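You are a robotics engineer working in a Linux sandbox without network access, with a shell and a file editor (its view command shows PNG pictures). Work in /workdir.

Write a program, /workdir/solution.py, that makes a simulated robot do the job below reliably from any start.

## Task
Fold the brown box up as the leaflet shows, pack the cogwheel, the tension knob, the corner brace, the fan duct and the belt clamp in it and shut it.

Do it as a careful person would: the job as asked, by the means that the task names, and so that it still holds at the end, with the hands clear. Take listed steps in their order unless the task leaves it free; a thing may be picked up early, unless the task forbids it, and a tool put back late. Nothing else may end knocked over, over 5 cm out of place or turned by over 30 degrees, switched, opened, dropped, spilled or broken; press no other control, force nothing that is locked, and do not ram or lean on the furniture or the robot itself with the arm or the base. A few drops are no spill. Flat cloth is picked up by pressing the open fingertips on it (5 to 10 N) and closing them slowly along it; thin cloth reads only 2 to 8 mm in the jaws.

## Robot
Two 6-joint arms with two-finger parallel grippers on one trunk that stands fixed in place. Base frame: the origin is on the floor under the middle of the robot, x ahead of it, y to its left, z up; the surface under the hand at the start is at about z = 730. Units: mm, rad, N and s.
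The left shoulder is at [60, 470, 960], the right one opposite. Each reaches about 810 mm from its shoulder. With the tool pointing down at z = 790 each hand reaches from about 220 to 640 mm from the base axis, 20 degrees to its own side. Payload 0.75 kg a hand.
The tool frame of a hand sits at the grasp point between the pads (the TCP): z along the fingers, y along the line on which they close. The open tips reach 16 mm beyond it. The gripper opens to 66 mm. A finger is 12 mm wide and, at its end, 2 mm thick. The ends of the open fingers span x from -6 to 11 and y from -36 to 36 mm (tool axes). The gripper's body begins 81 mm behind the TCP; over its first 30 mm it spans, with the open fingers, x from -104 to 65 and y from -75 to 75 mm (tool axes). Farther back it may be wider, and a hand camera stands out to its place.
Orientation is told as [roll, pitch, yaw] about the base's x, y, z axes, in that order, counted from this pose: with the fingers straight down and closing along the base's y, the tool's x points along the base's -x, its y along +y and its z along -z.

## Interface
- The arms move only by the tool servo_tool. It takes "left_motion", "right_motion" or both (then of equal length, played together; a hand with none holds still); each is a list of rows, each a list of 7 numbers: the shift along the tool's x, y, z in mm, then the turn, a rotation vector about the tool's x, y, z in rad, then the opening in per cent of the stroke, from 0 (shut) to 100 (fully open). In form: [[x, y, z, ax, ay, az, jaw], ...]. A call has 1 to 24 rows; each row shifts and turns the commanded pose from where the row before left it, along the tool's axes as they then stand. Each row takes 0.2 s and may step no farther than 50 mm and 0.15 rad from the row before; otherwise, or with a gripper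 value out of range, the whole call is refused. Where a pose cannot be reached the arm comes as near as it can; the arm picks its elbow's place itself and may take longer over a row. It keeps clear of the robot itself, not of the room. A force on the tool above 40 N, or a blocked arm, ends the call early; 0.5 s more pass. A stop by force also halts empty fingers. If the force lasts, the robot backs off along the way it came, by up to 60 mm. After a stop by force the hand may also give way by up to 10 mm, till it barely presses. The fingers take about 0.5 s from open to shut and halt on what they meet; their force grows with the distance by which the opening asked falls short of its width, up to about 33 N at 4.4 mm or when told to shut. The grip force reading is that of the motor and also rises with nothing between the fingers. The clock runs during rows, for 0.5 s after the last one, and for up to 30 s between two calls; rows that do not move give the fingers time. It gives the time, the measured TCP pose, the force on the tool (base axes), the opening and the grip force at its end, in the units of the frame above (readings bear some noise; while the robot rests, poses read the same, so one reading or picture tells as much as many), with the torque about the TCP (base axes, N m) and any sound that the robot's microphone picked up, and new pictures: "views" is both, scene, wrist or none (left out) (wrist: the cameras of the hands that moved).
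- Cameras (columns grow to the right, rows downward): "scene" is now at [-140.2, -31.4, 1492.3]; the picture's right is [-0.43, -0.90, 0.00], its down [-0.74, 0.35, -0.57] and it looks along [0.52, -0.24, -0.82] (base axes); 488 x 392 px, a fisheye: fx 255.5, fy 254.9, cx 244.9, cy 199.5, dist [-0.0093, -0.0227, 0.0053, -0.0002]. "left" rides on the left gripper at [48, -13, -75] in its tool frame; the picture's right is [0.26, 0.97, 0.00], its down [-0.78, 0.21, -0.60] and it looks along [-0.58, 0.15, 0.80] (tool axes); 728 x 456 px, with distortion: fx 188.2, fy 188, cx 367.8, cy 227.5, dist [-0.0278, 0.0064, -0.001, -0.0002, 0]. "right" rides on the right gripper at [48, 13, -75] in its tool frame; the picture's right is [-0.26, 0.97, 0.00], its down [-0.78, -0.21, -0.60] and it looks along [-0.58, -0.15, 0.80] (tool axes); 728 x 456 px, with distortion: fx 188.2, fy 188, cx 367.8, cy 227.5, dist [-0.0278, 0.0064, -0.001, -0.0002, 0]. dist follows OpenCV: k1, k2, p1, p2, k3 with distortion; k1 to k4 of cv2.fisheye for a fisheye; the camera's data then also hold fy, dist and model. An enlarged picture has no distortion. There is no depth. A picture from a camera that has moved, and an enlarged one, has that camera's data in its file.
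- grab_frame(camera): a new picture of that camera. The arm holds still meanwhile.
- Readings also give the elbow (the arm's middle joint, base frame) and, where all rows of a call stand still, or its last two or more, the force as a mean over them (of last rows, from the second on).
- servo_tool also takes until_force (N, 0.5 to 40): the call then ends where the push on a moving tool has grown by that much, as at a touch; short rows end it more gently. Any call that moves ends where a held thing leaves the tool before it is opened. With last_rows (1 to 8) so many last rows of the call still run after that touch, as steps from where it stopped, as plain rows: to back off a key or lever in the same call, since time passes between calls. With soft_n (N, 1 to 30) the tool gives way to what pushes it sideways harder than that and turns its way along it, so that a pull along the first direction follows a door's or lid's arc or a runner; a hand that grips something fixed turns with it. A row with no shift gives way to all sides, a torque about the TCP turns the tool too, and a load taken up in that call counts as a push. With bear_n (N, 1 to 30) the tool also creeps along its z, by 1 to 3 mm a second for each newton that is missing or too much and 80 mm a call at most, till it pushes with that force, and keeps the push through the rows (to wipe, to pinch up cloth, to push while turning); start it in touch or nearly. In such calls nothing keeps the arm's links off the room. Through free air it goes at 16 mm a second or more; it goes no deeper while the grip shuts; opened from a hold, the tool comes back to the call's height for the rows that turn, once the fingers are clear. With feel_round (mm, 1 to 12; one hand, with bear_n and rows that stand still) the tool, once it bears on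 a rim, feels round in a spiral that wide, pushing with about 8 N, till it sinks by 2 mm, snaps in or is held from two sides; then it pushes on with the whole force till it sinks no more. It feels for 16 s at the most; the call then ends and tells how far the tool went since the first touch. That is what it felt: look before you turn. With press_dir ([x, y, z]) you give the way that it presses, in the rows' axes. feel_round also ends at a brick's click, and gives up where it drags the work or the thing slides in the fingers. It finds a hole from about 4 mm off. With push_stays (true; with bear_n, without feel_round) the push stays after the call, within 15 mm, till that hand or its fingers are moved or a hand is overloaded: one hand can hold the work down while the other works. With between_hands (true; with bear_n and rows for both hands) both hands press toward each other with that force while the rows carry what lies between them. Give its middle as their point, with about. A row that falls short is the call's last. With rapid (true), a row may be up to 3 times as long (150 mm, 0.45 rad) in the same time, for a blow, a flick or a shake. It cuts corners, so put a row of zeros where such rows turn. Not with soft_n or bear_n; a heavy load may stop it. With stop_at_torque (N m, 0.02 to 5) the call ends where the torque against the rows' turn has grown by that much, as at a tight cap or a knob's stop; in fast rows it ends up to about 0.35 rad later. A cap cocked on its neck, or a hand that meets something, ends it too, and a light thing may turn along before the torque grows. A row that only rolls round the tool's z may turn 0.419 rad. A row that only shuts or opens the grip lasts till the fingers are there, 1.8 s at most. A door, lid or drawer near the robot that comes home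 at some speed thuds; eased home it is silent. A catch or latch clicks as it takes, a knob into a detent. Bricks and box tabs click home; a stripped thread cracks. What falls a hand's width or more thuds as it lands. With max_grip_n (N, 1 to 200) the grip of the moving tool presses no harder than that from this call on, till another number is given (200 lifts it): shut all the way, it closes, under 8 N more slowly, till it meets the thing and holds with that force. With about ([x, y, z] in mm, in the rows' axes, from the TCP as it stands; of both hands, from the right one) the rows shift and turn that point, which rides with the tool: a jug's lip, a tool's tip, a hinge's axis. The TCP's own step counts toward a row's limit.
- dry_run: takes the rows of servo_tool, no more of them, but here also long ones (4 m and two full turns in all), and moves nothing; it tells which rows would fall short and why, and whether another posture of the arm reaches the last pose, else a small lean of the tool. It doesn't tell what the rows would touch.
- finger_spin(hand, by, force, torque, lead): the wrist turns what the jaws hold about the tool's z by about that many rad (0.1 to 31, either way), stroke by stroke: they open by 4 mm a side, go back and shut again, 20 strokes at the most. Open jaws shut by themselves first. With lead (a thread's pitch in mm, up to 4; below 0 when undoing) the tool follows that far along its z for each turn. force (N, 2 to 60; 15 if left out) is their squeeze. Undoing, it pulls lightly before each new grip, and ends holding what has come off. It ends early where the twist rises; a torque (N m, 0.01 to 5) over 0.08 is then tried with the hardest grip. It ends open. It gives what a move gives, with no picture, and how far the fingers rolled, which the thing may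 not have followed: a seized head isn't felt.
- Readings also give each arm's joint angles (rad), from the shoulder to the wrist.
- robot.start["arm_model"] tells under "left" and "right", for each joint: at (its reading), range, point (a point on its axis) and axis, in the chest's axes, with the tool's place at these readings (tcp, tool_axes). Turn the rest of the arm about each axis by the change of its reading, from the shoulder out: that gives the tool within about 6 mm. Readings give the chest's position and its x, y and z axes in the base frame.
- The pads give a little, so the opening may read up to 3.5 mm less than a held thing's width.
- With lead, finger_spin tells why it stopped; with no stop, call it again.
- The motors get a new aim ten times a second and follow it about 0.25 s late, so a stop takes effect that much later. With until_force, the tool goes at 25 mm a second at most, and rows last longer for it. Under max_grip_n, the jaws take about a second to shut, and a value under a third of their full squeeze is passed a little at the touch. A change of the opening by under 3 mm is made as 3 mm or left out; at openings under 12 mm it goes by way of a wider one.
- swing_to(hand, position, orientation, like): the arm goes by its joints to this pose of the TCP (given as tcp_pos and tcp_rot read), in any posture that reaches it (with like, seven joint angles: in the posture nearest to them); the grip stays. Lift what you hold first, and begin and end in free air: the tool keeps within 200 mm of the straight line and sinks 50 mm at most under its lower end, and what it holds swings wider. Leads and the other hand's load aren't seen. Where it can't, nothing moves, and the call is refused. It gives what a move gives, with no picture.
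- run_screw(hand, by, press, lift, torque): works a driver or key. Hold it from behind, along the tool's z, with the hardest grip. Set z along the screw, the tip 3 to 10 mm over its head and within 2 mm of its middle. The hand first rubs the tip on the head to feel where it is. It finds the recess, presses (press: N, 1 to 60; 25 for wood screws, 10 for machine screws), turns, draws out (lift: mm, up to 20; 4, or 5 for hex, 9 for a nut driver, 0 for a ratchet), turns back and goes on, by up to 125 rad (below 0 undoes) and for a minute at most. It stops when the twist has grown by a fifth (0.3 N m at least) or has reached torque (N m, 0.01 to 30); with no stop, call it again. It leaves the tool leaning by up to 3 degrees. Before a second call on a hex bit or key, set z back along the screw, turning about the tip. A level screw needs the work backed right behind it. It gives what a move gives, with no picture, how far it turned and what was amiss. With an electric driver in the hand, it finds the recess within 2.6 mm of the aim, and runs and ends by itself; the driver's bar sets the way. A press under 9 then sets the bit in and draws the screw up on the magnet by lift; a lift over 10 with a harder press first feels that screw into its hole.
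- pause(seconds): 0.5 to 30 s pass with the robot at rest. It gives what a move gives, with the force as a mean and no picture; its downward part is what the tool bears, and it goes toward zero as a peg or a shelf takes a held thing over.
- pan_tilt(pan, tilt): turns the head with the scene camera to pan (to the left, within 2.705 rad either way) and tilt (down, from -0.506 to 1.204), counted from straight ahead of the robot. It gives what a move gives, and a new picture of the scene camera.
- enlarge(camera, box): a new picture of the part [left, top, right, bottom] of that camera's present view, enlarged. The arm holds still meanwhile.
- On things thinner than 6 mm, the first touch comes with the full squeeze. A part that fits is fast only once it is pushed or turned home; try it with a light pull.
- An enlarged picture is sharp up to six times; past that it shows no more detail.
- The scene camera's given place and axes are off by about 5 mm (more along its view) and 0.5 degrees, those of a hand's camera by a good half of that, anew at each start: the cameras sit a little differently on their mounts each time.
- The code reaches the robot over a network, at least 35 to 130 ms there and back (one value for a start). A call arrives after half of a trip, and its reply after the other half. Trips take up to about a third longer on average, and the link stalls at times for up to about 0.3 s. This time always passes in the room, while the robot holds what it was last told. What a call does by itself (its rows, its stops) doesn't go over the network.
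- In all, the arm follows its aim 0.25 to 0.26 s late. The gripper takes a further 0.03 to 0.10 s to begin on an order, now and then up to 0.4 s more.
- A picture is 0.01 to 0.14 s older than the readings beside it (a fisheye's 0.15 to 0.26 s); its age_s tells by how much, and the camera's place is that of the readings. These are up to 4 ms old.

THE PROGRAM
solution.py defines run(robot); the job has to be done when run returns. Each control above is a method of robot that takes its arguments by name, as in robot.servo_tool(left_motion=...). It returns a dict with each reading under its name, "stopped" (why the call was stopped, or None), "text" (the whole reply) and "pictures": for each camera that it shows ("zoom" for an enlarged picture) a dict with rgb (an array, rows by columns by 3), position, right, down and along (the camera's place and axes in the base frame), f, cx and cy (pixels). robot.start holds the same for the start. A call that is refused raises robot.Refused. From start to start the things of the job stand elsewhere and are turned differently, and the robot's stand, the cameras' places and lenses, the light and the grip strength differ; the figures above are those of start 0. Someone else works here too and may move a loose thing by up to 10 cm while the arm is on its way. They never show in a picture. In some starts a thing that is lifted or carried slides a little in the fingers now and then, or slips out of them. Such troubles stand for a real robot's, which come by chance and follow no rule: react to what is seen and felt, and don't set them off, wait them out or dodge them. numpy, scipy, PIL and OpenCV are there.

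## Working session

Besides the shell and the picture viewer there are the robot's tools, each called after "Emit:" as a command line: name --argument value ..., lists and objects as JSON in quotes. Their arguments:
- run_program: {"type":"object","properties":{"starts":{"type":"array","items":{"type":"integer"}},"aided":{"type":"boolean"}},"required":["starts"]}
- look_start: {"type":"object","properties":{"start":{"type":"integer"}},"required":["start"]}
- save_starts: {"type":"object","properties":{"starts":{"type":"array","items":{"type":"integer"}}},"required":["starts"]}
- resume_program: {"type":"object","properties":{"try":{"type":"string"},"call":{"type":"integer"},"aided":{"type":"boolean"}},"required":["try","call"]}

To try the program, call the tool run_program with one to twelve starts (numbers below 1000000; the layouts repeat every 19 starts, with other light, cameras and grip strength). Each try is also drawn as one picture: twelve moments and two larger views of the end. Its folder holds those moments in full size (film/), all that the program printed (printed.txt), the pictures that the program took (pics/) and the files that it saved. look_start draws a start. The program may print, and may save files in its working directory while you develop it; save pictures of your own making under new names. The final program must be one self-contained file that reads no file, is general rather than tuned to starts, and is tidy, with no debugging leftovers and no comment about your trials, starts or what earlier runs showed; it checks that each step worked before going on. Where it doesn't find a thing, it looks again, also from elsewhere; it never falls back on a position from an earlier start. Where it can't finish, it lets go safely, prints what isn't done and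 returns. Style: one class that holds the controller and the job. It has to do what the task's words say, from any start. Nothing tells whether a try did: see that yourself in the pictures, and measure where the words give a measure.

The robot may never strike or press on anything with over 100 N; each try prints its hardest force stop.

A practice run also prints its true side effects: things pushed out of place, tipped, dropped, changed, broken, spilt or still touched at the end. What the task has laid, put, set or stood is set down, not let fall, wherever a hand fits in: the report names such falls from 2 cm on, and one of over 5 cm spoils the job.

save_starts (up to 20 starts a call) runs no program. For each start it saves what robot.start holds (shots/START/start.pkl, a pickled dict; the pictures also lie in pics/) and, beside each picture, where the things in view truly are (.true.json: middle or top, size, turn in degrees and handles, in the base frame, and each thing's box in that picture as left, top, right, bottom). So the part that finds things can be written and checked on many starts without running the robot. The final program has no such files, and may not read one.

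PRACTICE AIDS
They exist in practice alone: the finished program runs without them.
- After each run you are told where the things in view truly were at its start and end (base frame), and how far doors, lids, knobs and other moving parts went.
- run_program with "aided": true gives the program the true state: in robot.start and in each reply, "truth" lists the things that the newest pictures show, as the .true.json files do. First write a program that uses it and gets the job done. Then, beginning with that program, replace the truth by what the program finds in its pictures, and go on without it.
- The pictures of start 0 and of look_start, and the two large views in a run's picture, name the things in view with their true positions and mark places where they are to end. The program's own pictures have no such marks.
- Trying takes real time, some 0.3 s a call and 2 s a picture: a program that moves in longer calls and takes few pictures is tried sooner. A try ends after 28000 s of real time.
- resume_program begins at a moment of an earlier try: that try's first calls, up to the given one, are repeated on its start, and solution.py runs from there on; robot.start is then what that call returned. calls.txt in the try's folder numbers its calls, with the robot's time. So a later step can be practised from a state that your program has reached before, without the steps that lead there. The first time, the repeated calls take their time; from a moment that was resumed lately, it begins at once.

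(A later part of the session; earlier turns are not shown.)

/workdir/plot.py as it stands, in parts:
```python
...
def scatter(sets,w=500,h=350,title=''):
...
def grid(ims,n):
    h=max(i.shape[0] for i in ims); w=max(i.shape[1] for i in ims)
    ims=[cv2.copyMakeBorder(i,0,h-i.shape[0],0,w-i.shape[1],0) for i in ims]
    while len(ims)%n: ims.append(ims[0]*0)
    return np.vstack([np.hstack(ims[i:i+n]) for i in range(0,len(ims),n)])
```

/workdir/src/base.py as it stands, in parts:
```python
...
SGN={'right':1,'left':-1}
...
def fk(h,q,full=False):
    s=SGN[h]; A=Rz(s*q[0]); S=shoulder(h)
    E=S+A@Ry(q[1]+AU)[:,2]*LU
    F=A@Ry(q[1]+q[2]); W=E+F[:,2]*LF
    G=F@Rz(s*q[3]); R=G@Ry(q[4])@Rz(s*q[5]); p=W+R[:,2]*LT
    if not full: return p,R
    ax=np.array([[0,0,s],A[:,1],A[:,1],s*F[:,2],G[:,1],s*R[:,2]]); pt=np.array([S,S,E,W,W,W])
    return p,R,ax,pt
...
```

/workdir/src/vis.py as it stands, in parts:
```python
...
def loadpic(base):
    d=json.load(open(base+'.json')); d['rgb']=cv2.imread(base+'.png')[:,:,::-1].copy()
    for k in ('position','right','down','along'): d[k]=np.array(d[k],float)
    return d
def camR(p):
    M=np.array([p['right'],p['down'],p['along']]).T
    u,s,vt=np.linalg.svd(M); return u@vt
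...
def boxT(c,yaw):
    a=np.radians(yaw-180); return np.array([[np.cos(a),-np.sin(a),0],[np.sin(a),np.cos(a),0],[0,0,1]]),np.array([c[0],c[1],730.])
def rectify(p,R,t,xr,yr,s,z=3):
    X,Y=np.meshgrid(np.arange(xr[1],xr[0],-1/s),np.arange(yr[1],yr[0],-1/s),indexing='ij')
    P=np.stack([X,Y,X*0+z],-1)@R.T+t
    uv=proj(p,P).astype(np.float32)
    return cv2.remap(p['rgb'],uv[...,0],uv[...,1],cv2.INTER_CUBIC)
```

View /workdir/v/a.png

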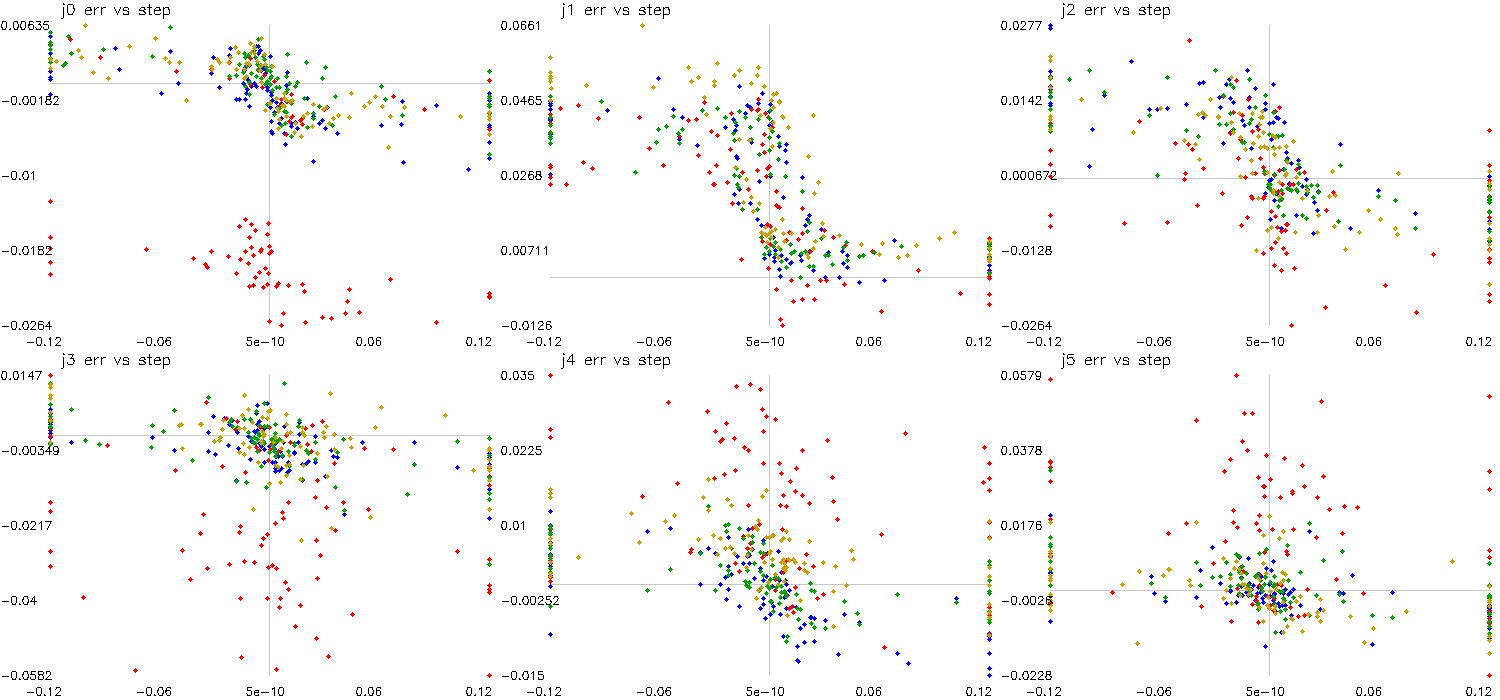

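```bash
cd /workdir; cat > a2.py <<'EOF'
import sys; sys.path.insert(0,'src')
from base import *
from plot import *
np.set_printoptions(precision=4)
L=pickle.load(open(f'runs/006_start5/cal.pkl','rb'))['log']
l=[e for e in L if e.get('h')=='left']
t=None
for i,e in enumerate(l[:40]):
    print(i,e['tag'],len(e['qc']),None if t is None else round(e['t']-t,1),e['qc'][-1],e['q']-e['qc'][-1]); t=e['t']
ims=[]
D={}
for run in ('006_start5','006_start18'):
    L=pickle.load(open(f'runs/{run}/cal.pkl','rb'))['log']
    for h in SGN:
        if run=='006_start5' and h=='left': continue
        l=[e for e in L if e.get('h')==h and e['tag']=='go']
        D[run,h]=(np.array([e['qc'][-1] for e in l]),np.array([e['q'] for e in l]),np.array([e['qc'][-1]-e['qc'][0] for e in l]),h)
def lever(h,q):
    p,R,ax,pt=fk(h,q,True); W=pt[3]; E=pt[2]; S=pt[0]
    ms=[(0.8,(S+E)/2,1),(0.7,(E+W)/2,2),(0.9,W+R[:,2]*80,4)]
    g=np.zeros(6)
    for m,c,k in ms:
        for j in range(k+1): g[j]+=np.cross((c-pt[j])/1000,[0,0,-9.81*m])@ax[j]
    return g
for j in range(6):
    S=[]
    for qc,q,d,h in D.values():
        G=np.array([lever(h,x) for x in q]); m=np.abs(d[:,j])>0.04
        S.append((G[m,j] if j in(1,2,3,4) else d[m,j],(q-qc)[m,j]))
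    ims.append(scatter(S,title=f'j{j} err vs gravity'))
cv2.imwrite('v/a.png',grid(ims,3))
EOF
python3 a2.py
```

```text
0 swing 1 None [ 0.2537 -0.2637  1.885   0.      1.5203  0.2537] [ 0.0033  0.0277 -0.004   0.002  -0.0033  0.0013]
1 swing 1 154.4 [ 1.1194  0.3879  1.5663 -0.2875  0.5172  0.4206] [-0.0044  0.0061  0.0117  0.0095  0.0118 -0.0066]
2 go 20 4.4 [ 1.0875  0.5911  1.5449  0.6051  0.3833 -2.3548] [ 0.0015  0.0089  0.0081 -0.0121  0.0037  0.0078]
3 go 7 1.9 [ 1.0935  0.5914  1.556   0.5978  0.3689 -2.3726] [-0.0025  0.0086 -0.001  -0.0028  0.0081  0.0006]
4 go 6 1.7 [ 1.0714  0.6326  1.563   0.5738  0.3261 -2.3937] [ 0.0006  0.0084 -0.001   0.0042  0.0059 -0.0083]
5 go 6 1.6 [ 1.0601  0.604   1.5534  0.5942  0.2826 -2.3986] [ 0.0029  0.037   0.0086 -0.0022  0.0054  0.0006]
6 go 15 3.4 [ 1.2146  0.4897  1.7063 -0.156   0.4727 -0.1734] [-0.0036  0.0443 -0.0033  0.004  -0.0047 -0.0086]
7 go 6 1.6 [ 1.2262  0.489   1.6848 -0.1511  0.4685 -0.188 ] [-0.0012  0.042   0.0082 -0.0039  0.0045  0.005 ]
8 go 7 1.8 [ 1.2377  0.468   1.7195 -0.186   0.4942 -0.2256] [-0.0037  0.043  -0.0025  0.008  -0.0022 -0.0044]
9 go 6 1.6 [ 1.2157  0.4978  1.7246 -0.1573  0.4778 -0.2352] [ 0.0023  0.0122  0.0014  0.0033  0.0022 -0.0038]
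10 go 6 1.7 [ 1.2998  0.7298  0.992  -0.1377  1.2021 -0.3704] [-0.0028  0.0102  0.01    0.0017 -0.0051 -0.0036]
11 go 2 0.8 [ 1.2936  0.6943  0.972  -0.1431  1.2049 -0.3762] [0.0014 0.0457 0.012  0.0021 0.0011 0.0012]
12 go 7 1.8 [ 1.2012  0.7752  0.928  -0.0757  1.2674 -0.3652] [ 0.0028  0.0018  0.025  -0.0033 -0.0104 -0.0048]
13 go 6 1.6 [ 1.2039  0.7521  0.9332 -0.0757  1.278  -0.3462] [ 0.0001  0.0249  0.0128 -0.0033 -0.004  -0.0068]
14 go 22 4.8 [ 1.0952  0.8083  1.0844 -0.2547  0.9742  2.0036] [ 0.0048  0.0067 -0.0004  0.0017  0.0048 -0.0056]
15 go 7 1.9 [ 1.105   0.8175  1.0971 -0.255   0.9769  1.9979] [-0.002   0.0095 -0.0011  0.002  -0.0009  0.0041]
16 go 3 1.0 [ 1.1229  0.8283  1.0528 -0.2316  0.9073  1.9907] [-0.0039  0.0117  0.0062  0.0026  0.0147 -0.0027]
17 go 5 1.4 [ 1.1123  0.8066  1.0718 -0.2203  0.9309  1.9933] [ 0.0027  0.0334  0.0012 -0.0017  0.0031 -0.0023]
18 go 21 4.6 [ 1.1794  0.6432  1.5013  0.5647  0.4724 -0.5007] [-0.0014  0.0428  0.0087 -0.0007  0.0006 -0.0033]
19 go 3 1.0 [ 1.196   0.6332  1.4833  0.5739  0.4818 -0.5083] [-0.004   0.0438  0.0177  0.0001 -0.0018 -0.0017]
20 go 5 1.5 [ 1.1931  0.562   1.4686  0.4854  0.4711 -0.5944] [ 0.0009  0.042   0.0114 -0.0024  0.0069 -0.0006]
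21 go 7 1.8 [ 1.2228  0.556   1.4833  0.4719  0.4525 -0.6251] [-0.0028  0.044   0.0017 -0.0089  0.0035  0.0071]
22 go 14 3.2 [1.1717 0.4623 1.6175 0.2233 0.6967 0.8359] [ 0.0013  0.0417  0.0025 -0.0003 -0.0037 -0.0089]
23 go 4 1.2 [1.1895 0.4554 1.6057 0.2055 0.7096 0.8345] [-0.0045  0.0436  0.0143  0.0035 -0.0046 -0.0015]
24 go 6 1.6 [1.1854 0.351  1.5347 0.2408 0.7234 0.8385] [-0.0004  0.045   0.0103 -0.0068 -0.0004  0.0015]
25 go 2 0.9 [1.1961 0.3855 1.5091 0.2401 0.7136 0.8446] [-0.0041  0.0105  0.0149 -0.0061  0.0094  0.0014]
26 go 19 4.2 [ 0.9698  0.3457  1.8608  0.694   0.3237 -1.733 ] [ 0.0042  0.0413 -0.0038 -0.01    0.0013  0.01  ]
27 go 2 0.8 [ 0.9758  0.3393  1.857   0.7042  0.321  -1.7361] [-0.0018  0.0467  0.002  -0.0162  0.005   0.0101]
28 go 3 1.0 [ 0.9846  0.3408  1.8637  0.6525  0.3373 -1.6852] [-0.0056  0.0392 -0.0027 -0.0085  0.0027 -0.0008]
29 go 3 1.0 [ 0.9741  0.3087  1.8684  0.6334  0.3318 -1.6835] [-0.0001  0.0383 -0.0024  0.0016  0.0102 -0.0055]
30 go 9 2.2 [ 1.16    0.7628  1.0971  0.0325  1.0122 -1.4834] [-0.005   0.0012  0.0219  0.0045 -0.0082 -0.0076]
31 go 5 1.5 [ 1.1726  0.7586  1.0999  0.0331  1.0246 -1.4679] [-0.0036  0.0094  0.0121 -0.0021 -0.0036 -0.0071]
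32 go 7 1.8 [ 1.3226  0.7572  1.084   0.0558  1.0537 -1.4473] [ 0.0004  0.0138  0.007  -0.0038 -0.0017  0.0003]
33 go 5 0.8 [ 1.3515  0.7577  1.1142  0.0831  1.0277 -1.4674] [-0.0255  0.0133 -0.0232 -0.0291  0.0243  0.0184]
34 go 22 4.8 [1.0759 0.3578 1.8193 0.01   0.421  0.5619] [-0.0129  0.0262 -0.0143 -0.057   0.026   0.0521]
35 go 6 1.6 [1.0623 0.3557 1.8216 0.0086 0.4189 0.5794] [-0.0183  0.0263 -0.0156 -0.0396  0.0281  0.0336]
36 go 5 1.5 [1.0957 0.3246 1.9106 0.0224 0.3951 0.5653] [-0.0257  0.0244 -0.0136 -0.0464  0.0269  0.0477]
37 go 4 1.3 [ 1.1378  0.3284  1.9116 -0.0209  0.4096  0.5439] [-0.0238  0.0186 -0.0126 -0.0351  0.0194  0.0351]
38 go 10 2.4 [ 0.997   0.8674  1.0586  0.2993  0.7892 -0.6617] [-0.018  -0.0004 -0.0066 -0.0373  0.0158  0.0347]
39 go 6 1.6 [ 0.9812  0.8667  1.0675  0.2856  0.8071 -0.6649] [-0.0192  0.0023 -0.0135 -0.0306  0.0149  0.0279]
```

View /workdir/v/a.png

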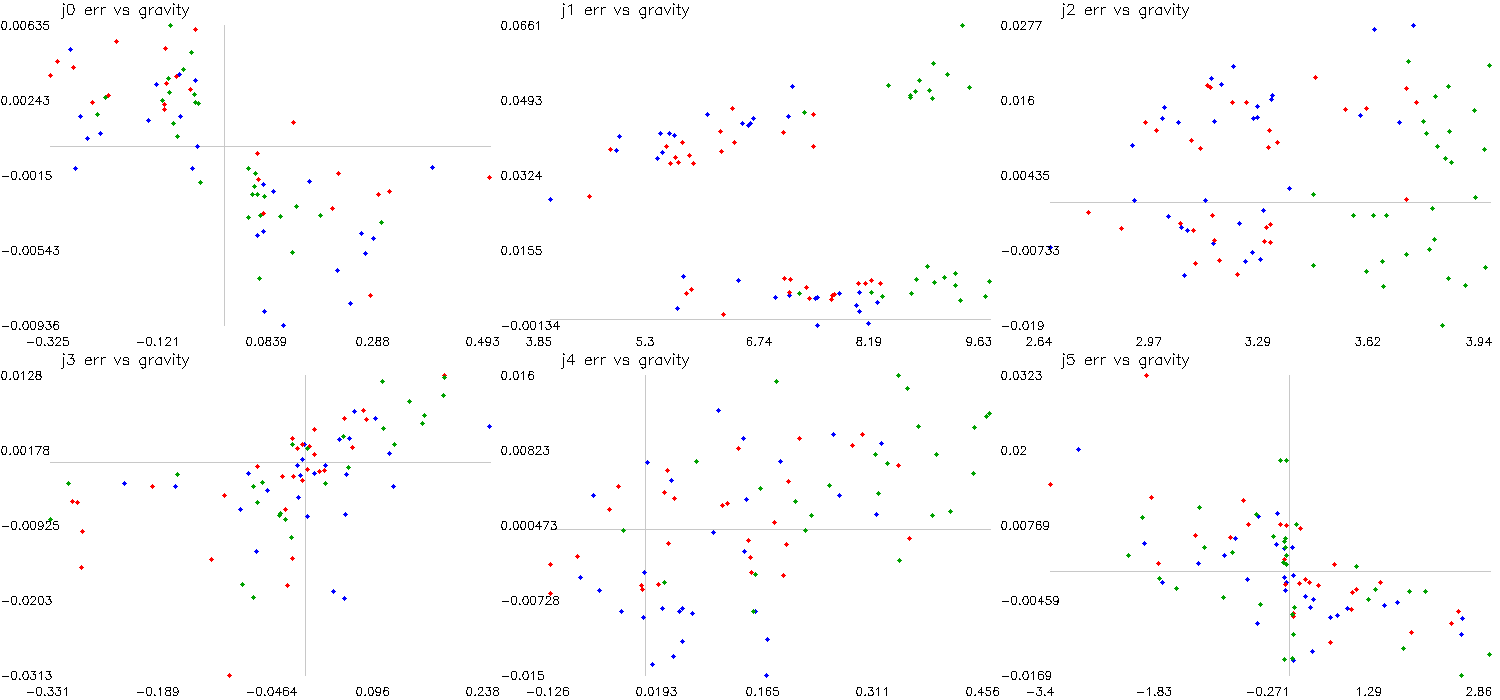

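```bash
cd /workdir; cat > a3.py <<'EOF'
import sys; sys.path.insert(0,'src')
from base import *
from plot import *
from vis import *
L=pickle.load(open(f'runs/006_start5/cal.pkl','rb'))['log']
l=[e for e in L if e.get('h')=='left']
print(l[33]['p'],l[33]['rot'],fk('left',l[33]['qc'][-1])[0])
ims=[]
for i,c in ((6,'right'),(7,'right'),(5,'right'),(16,'right')):
    ims.append(cv2.imread(f'shots/{i}/pics/000_{c}.png'))
for i in (6,5): ims.append(cv2.resize(cv2.imread(f'shots/{i}/pics/000_scene.png')[110:390,40:488],(728,456),interpolation=cv2.INTER_CUBIC))
cv2.imwrite('v/a.png',grid(ims,2))
EOF
python3 a3.py; sed -n 120,128p runs/006_start5/calls.txt
```

```text
[192.3, -99.3, 852.7] [0.218, -0.079, -2.761] [ 173.16 -103.16  854.43]
120 211.6 s servo_tool
121 212.6 s servo_tool
122 213.6 s servo_tool
123 215.8 s servo_tool
124 217.3 s servo_tool
125 219.1 s servo_tool
126 219.9 s servo_tool
127 224.7 s servo_tool
128 226.3 s servo_tool
```

View /workdir/v/a.png

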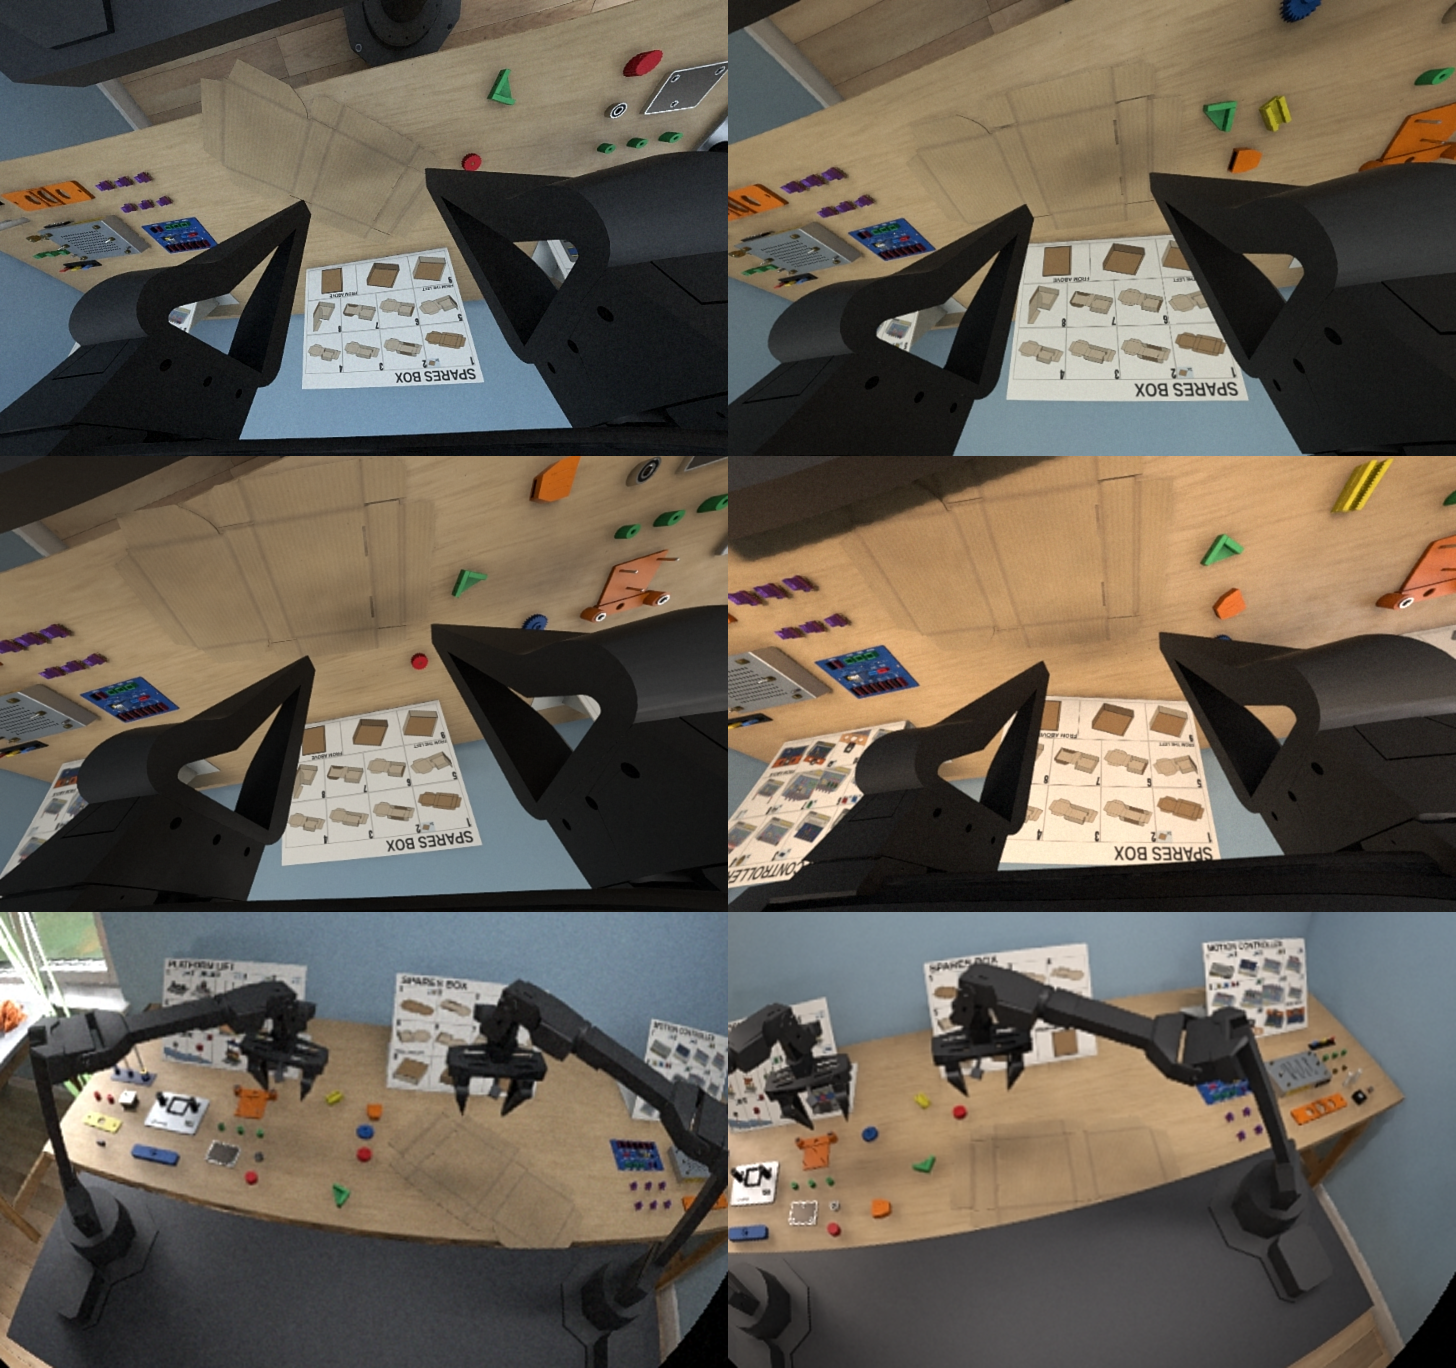

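```bash
cd /workdir; cat >> src/vis.py <<'EOF'
def ray(p,uv):
    uv=np.asarray(uv,float).reshape(-1,1,2); K=np.array([[p['f'],0,p['cx']],[0,p.get('fy',p['f']),p['cy']],[0,0,1]])
    m=p.get('model')
    if m=='fisheye': n=cv2.fisheye.undistortPoints(uv,K,np.array(p['dist'],float))
    else: n=cv2.undistortPointsIter(uv,K,np.array(p['dist'],float) if m else None,None,None,(3,30,1e-7))
    return np.c_[n.reshape(-1,2),np.ones(len(uv))]@camR(p).T
def onz(p,uv,z):
    d=ray(p,uv); return p['position']+d*((z-p['position'][2])/d[:,2])[:,None]
EOF
cat > a4.py <<'EOF'
import sys; sys.path.insert(0,'src')
from base import *
from plot import *
from vis import *
p=loadpic('runs/002_start0/pics/004_zoom'); q=loadpic('shots/0/pics/000_right')
for z in (700,730,750,770,800,833): print(z,onz(p,[[0,389],[487,343]],z)[:,:2].ravel(),onz(q,[[300,74],[480,8]],z)[:,:2].ravel())
p=loadpic('runs/004_start7/pics/003_zoom'); print(onz(p,[[0,457],[487,330],[0,475],[487,345]],730))
ims=[]
for run,c,y in (('006_start18',[404,-144],170),):
    L=pickle.load(open(f'runs/{run}/cal.pkl','rb'))['log']
    R,t=boxT(c,y)
    ps=[pp for e in L if e.get('pics') for pp in e['pics'].values()]
    for p in ps[1:13]: ims.append(rectify(p,R,t,(-160,160),(-340,200),1.0))
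cv2.imwrite('v/a.png',grid(ims,3)[:,:,::-1])
EOF
python3 a4.py
```

```text
700 [ 242.16  176.88  239.08 -439.8 ] [ 176.43 -183.21  174.64  121.67]
730 [ 228.67  170.    225.71 -423.82] [ 180.38 -175.01  178.71  108.55]
750 [ 219.67  165.42  216.79 -413.17] [ 183.01 -169.55  181.43   99.8 ]
770 [ 210.68  160.84  207.87 -402.52] [ 185.65 -164.09  184.15   91.05]
800 [ 197.19  153.97  194.49 -386.54] [ 189.59 -155.89  188.22   77.93]
833 [ 182.34  146.4   179.78 -368.96] [ 193.94 -146.88  192.7    63.5 ]
[[ 217.68  148.44  730.  ]
 [ 233.03 -397.9   730.  ]
 [ 198.51  149.77  730.  ]
 [ 215.08 -389.65  730.  ]]
```

View /workdir/v/a.png

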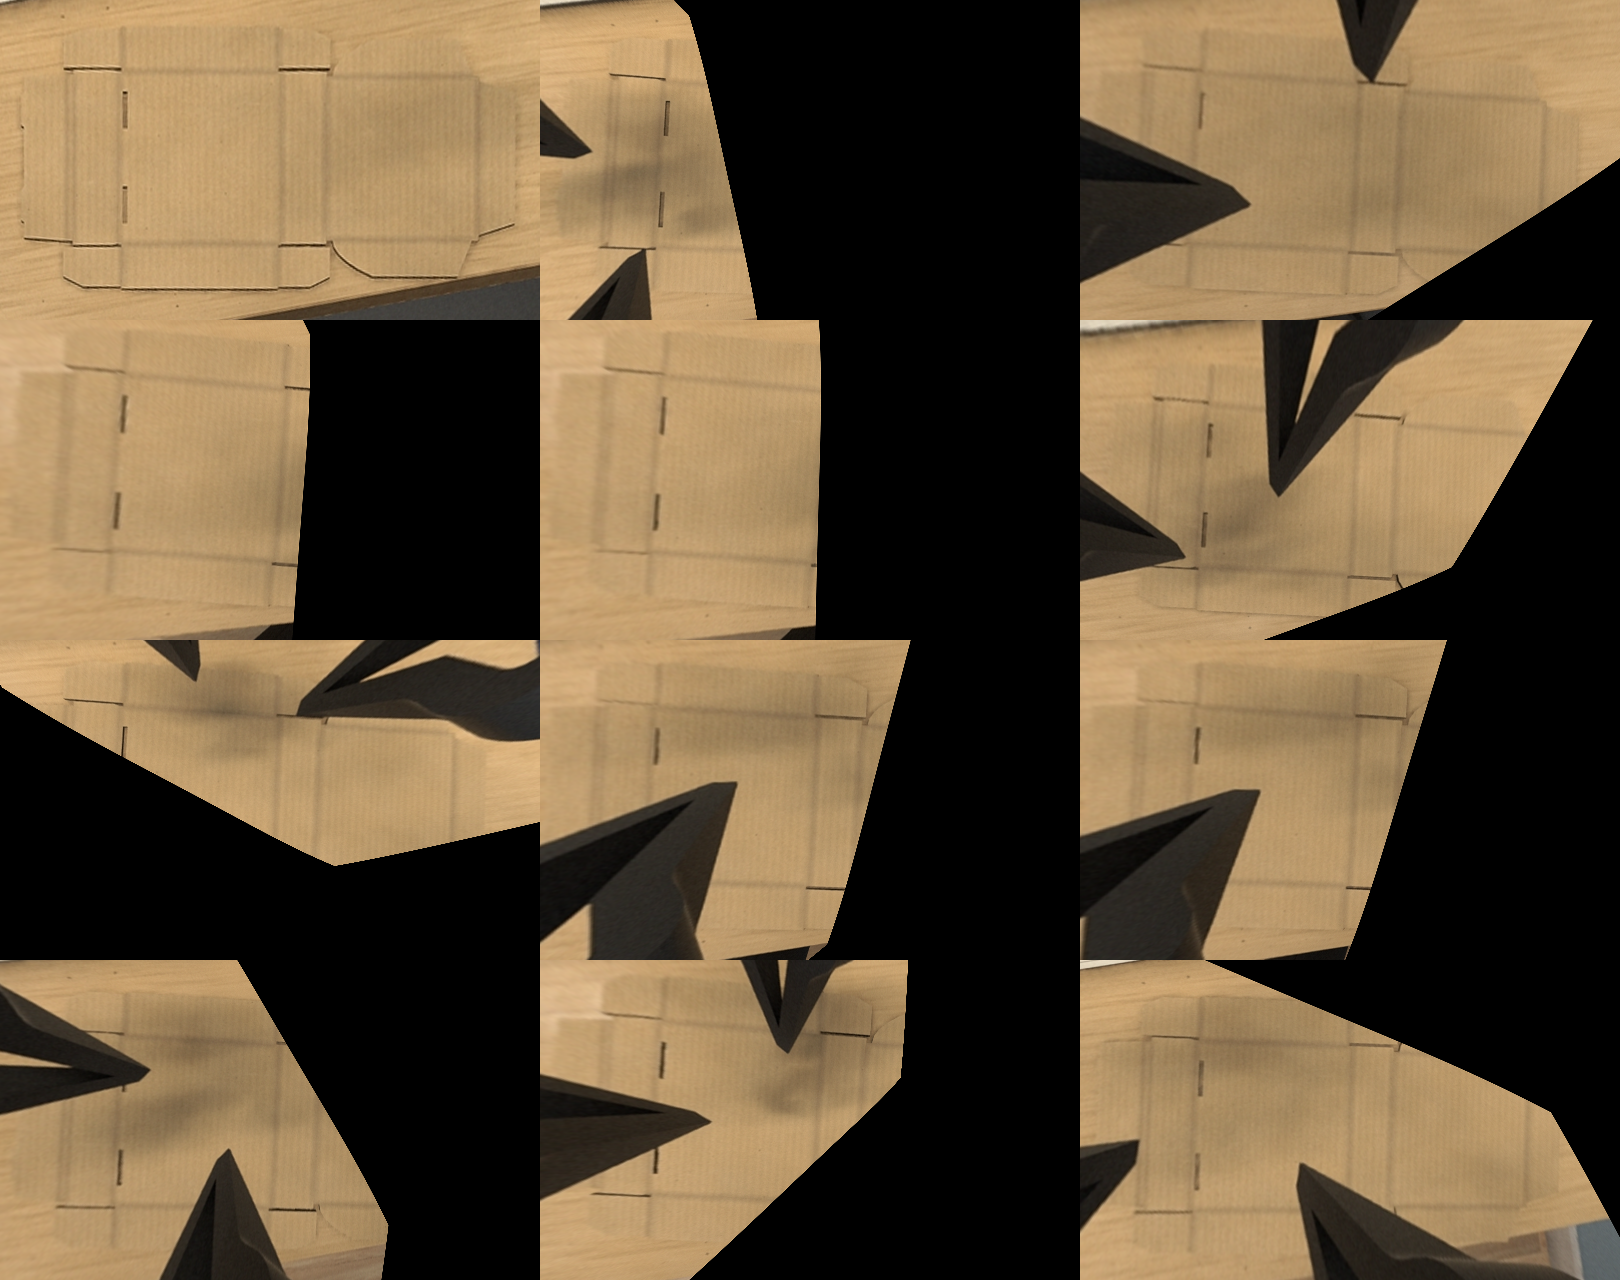

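```bash
cd /workdir; cat > a5.py <<'EOF'
import sys; sys.path.insert(0,'src')
from base import *
from plot import *
from vis import *
ims=[]
for i in (0,5,6,7,16,18):
    for c in ('scene','right'):
        p=loadpic(f'shots/{i}/pics/000_{c}')
        im=rectify(p,np.eye(3),np.zeros(3),(-200,400),(-700,700),0.55,z=833).copy()
        im=(255*(im/255.)**0.6).astype(np.uint8)
        for x in (0,100,200): cv2.line(im,(0,int((400-x)*.55)),(770,int((400-x)*.55)),(255,0,0))
        for y in (470,-470): cv2.circle(im,(int((700-y)*.55),int(340*.55)),3,(0,255,0))
        cv2.putText(im,f'{i}{c}',(5,20),0,0.7,(255,255,0),2)
        ims.append(im[:260])
cv2.imwrite('v/a.png',grid(ims,2)[:,:,::-1])
EOF
python3 a5.py
```

```text
(no output)
```

View /workdir/v/a.png

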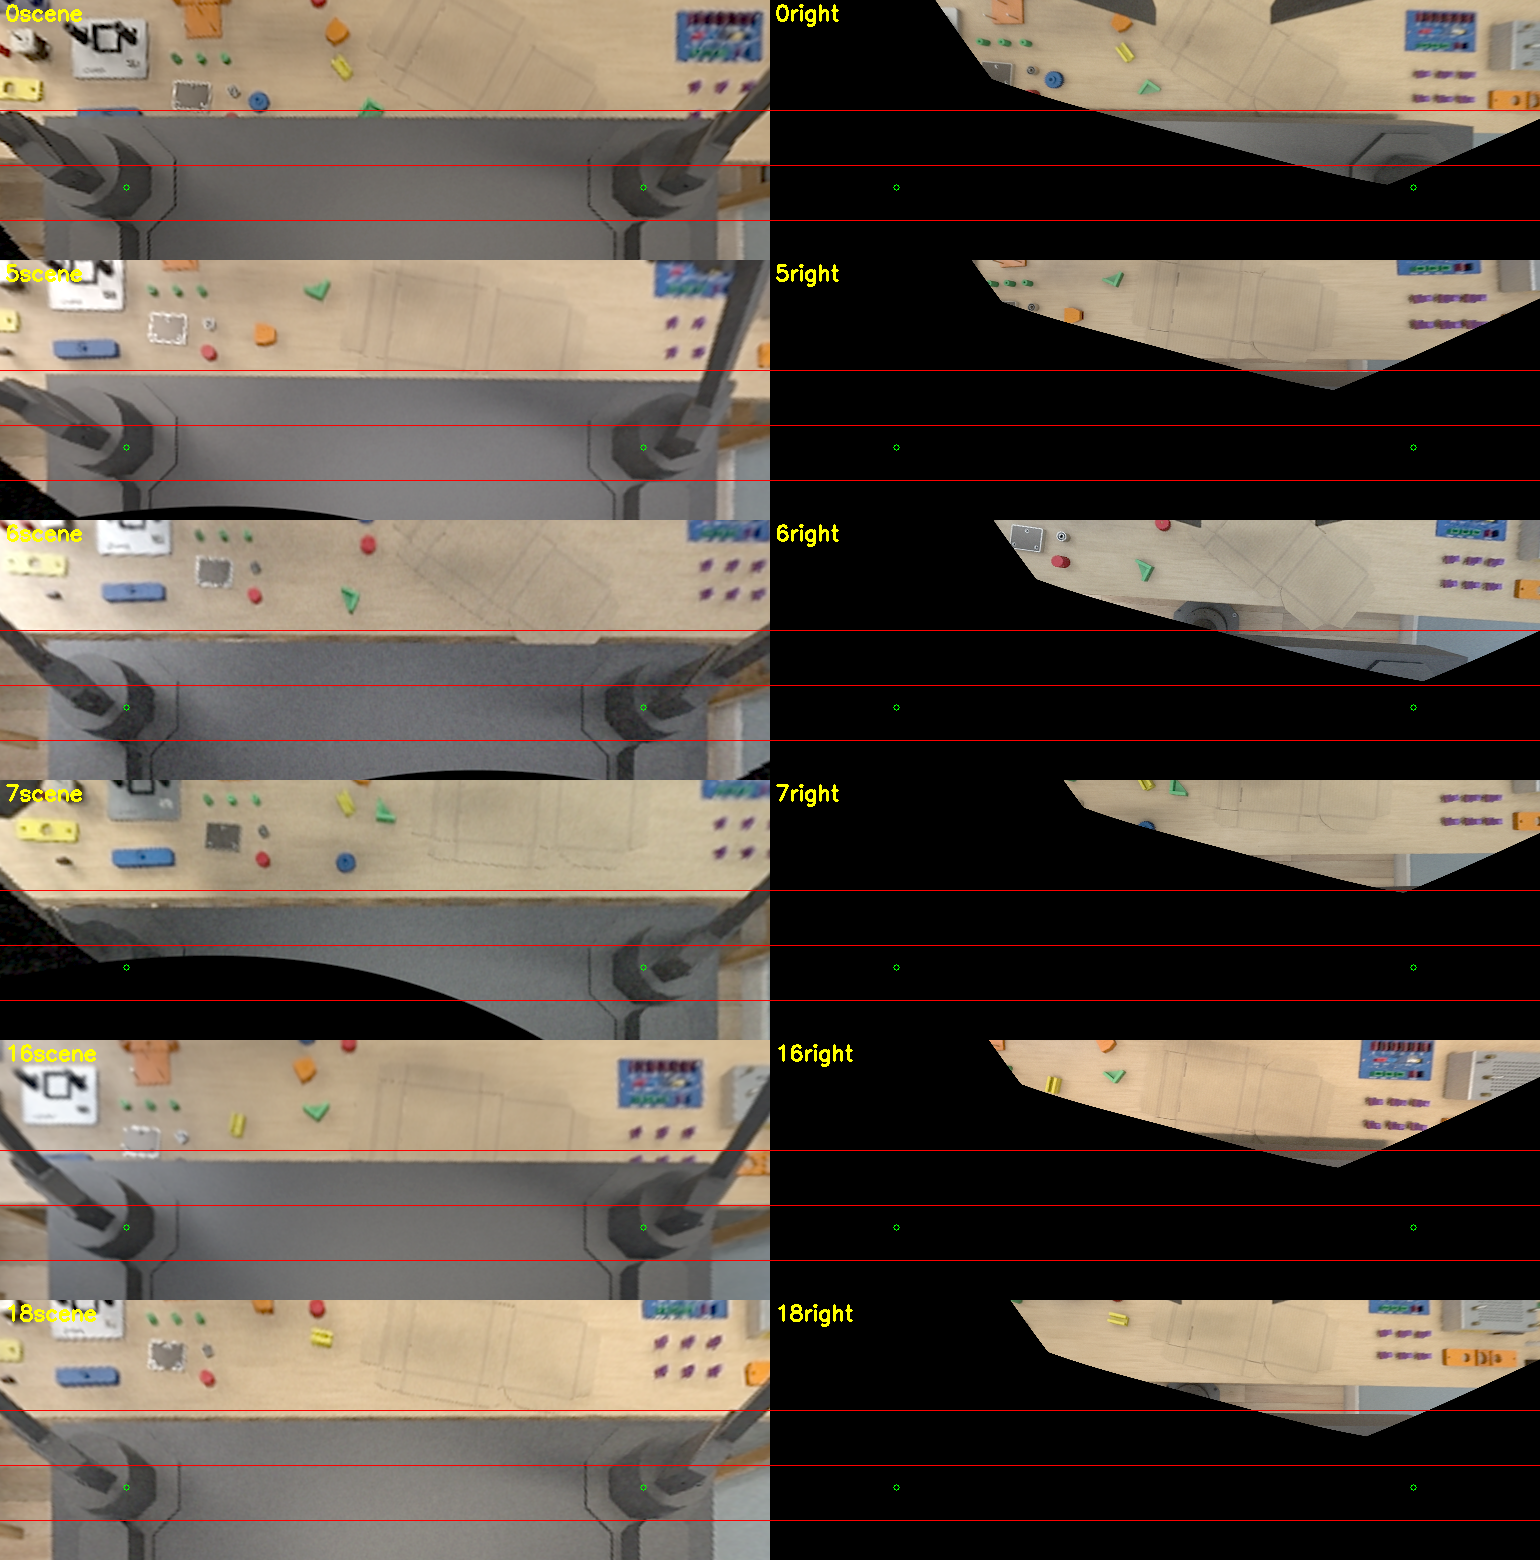

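```bash
cd /workdir
cat > a6.py <<'EOF'
import sys; sys.path.insert(0,'src')
from base import *
from plot import *
from vis import *
L=pickle.load(open(f'runs/006_start18/cal.pkl','rb'))['log']
R,t=boxT([404,-144],170)
ps=[pp for e in L if e.get('pics') for pp in e['pics'].values()]
s=3.4
im=rectify(ps[1],R,t,(-150,150),(-335,195),s).astype(np.float32)
im=np.clip((im-cv2.GaussianBlur(im,(0,0),60))*3+150,0,255).astype(np.uint8)
for X in range(-140,141,20):
    cv2.putText(im,str(X),(0,int((150-X)*s)+4),0,0.4,(0,0,255)); cv2.line(im,(30,int((150-X)*s)),(45,int((150-X)*s)),(0,0,255))
for Y in range(-320,181,20):
    cv2.putText(im,str(Y),(int((195-Y)*s)-12,12),0,0.4,(0,0,255)); cv2.line(im,(int((195-Y)*s),15),(int((195-Y)*s),30),(0,0,255))
cv2.imwrite('v/a.png',im[:,:,::-1])
EOF
python3 a6.py
```

```text
(no output)
```

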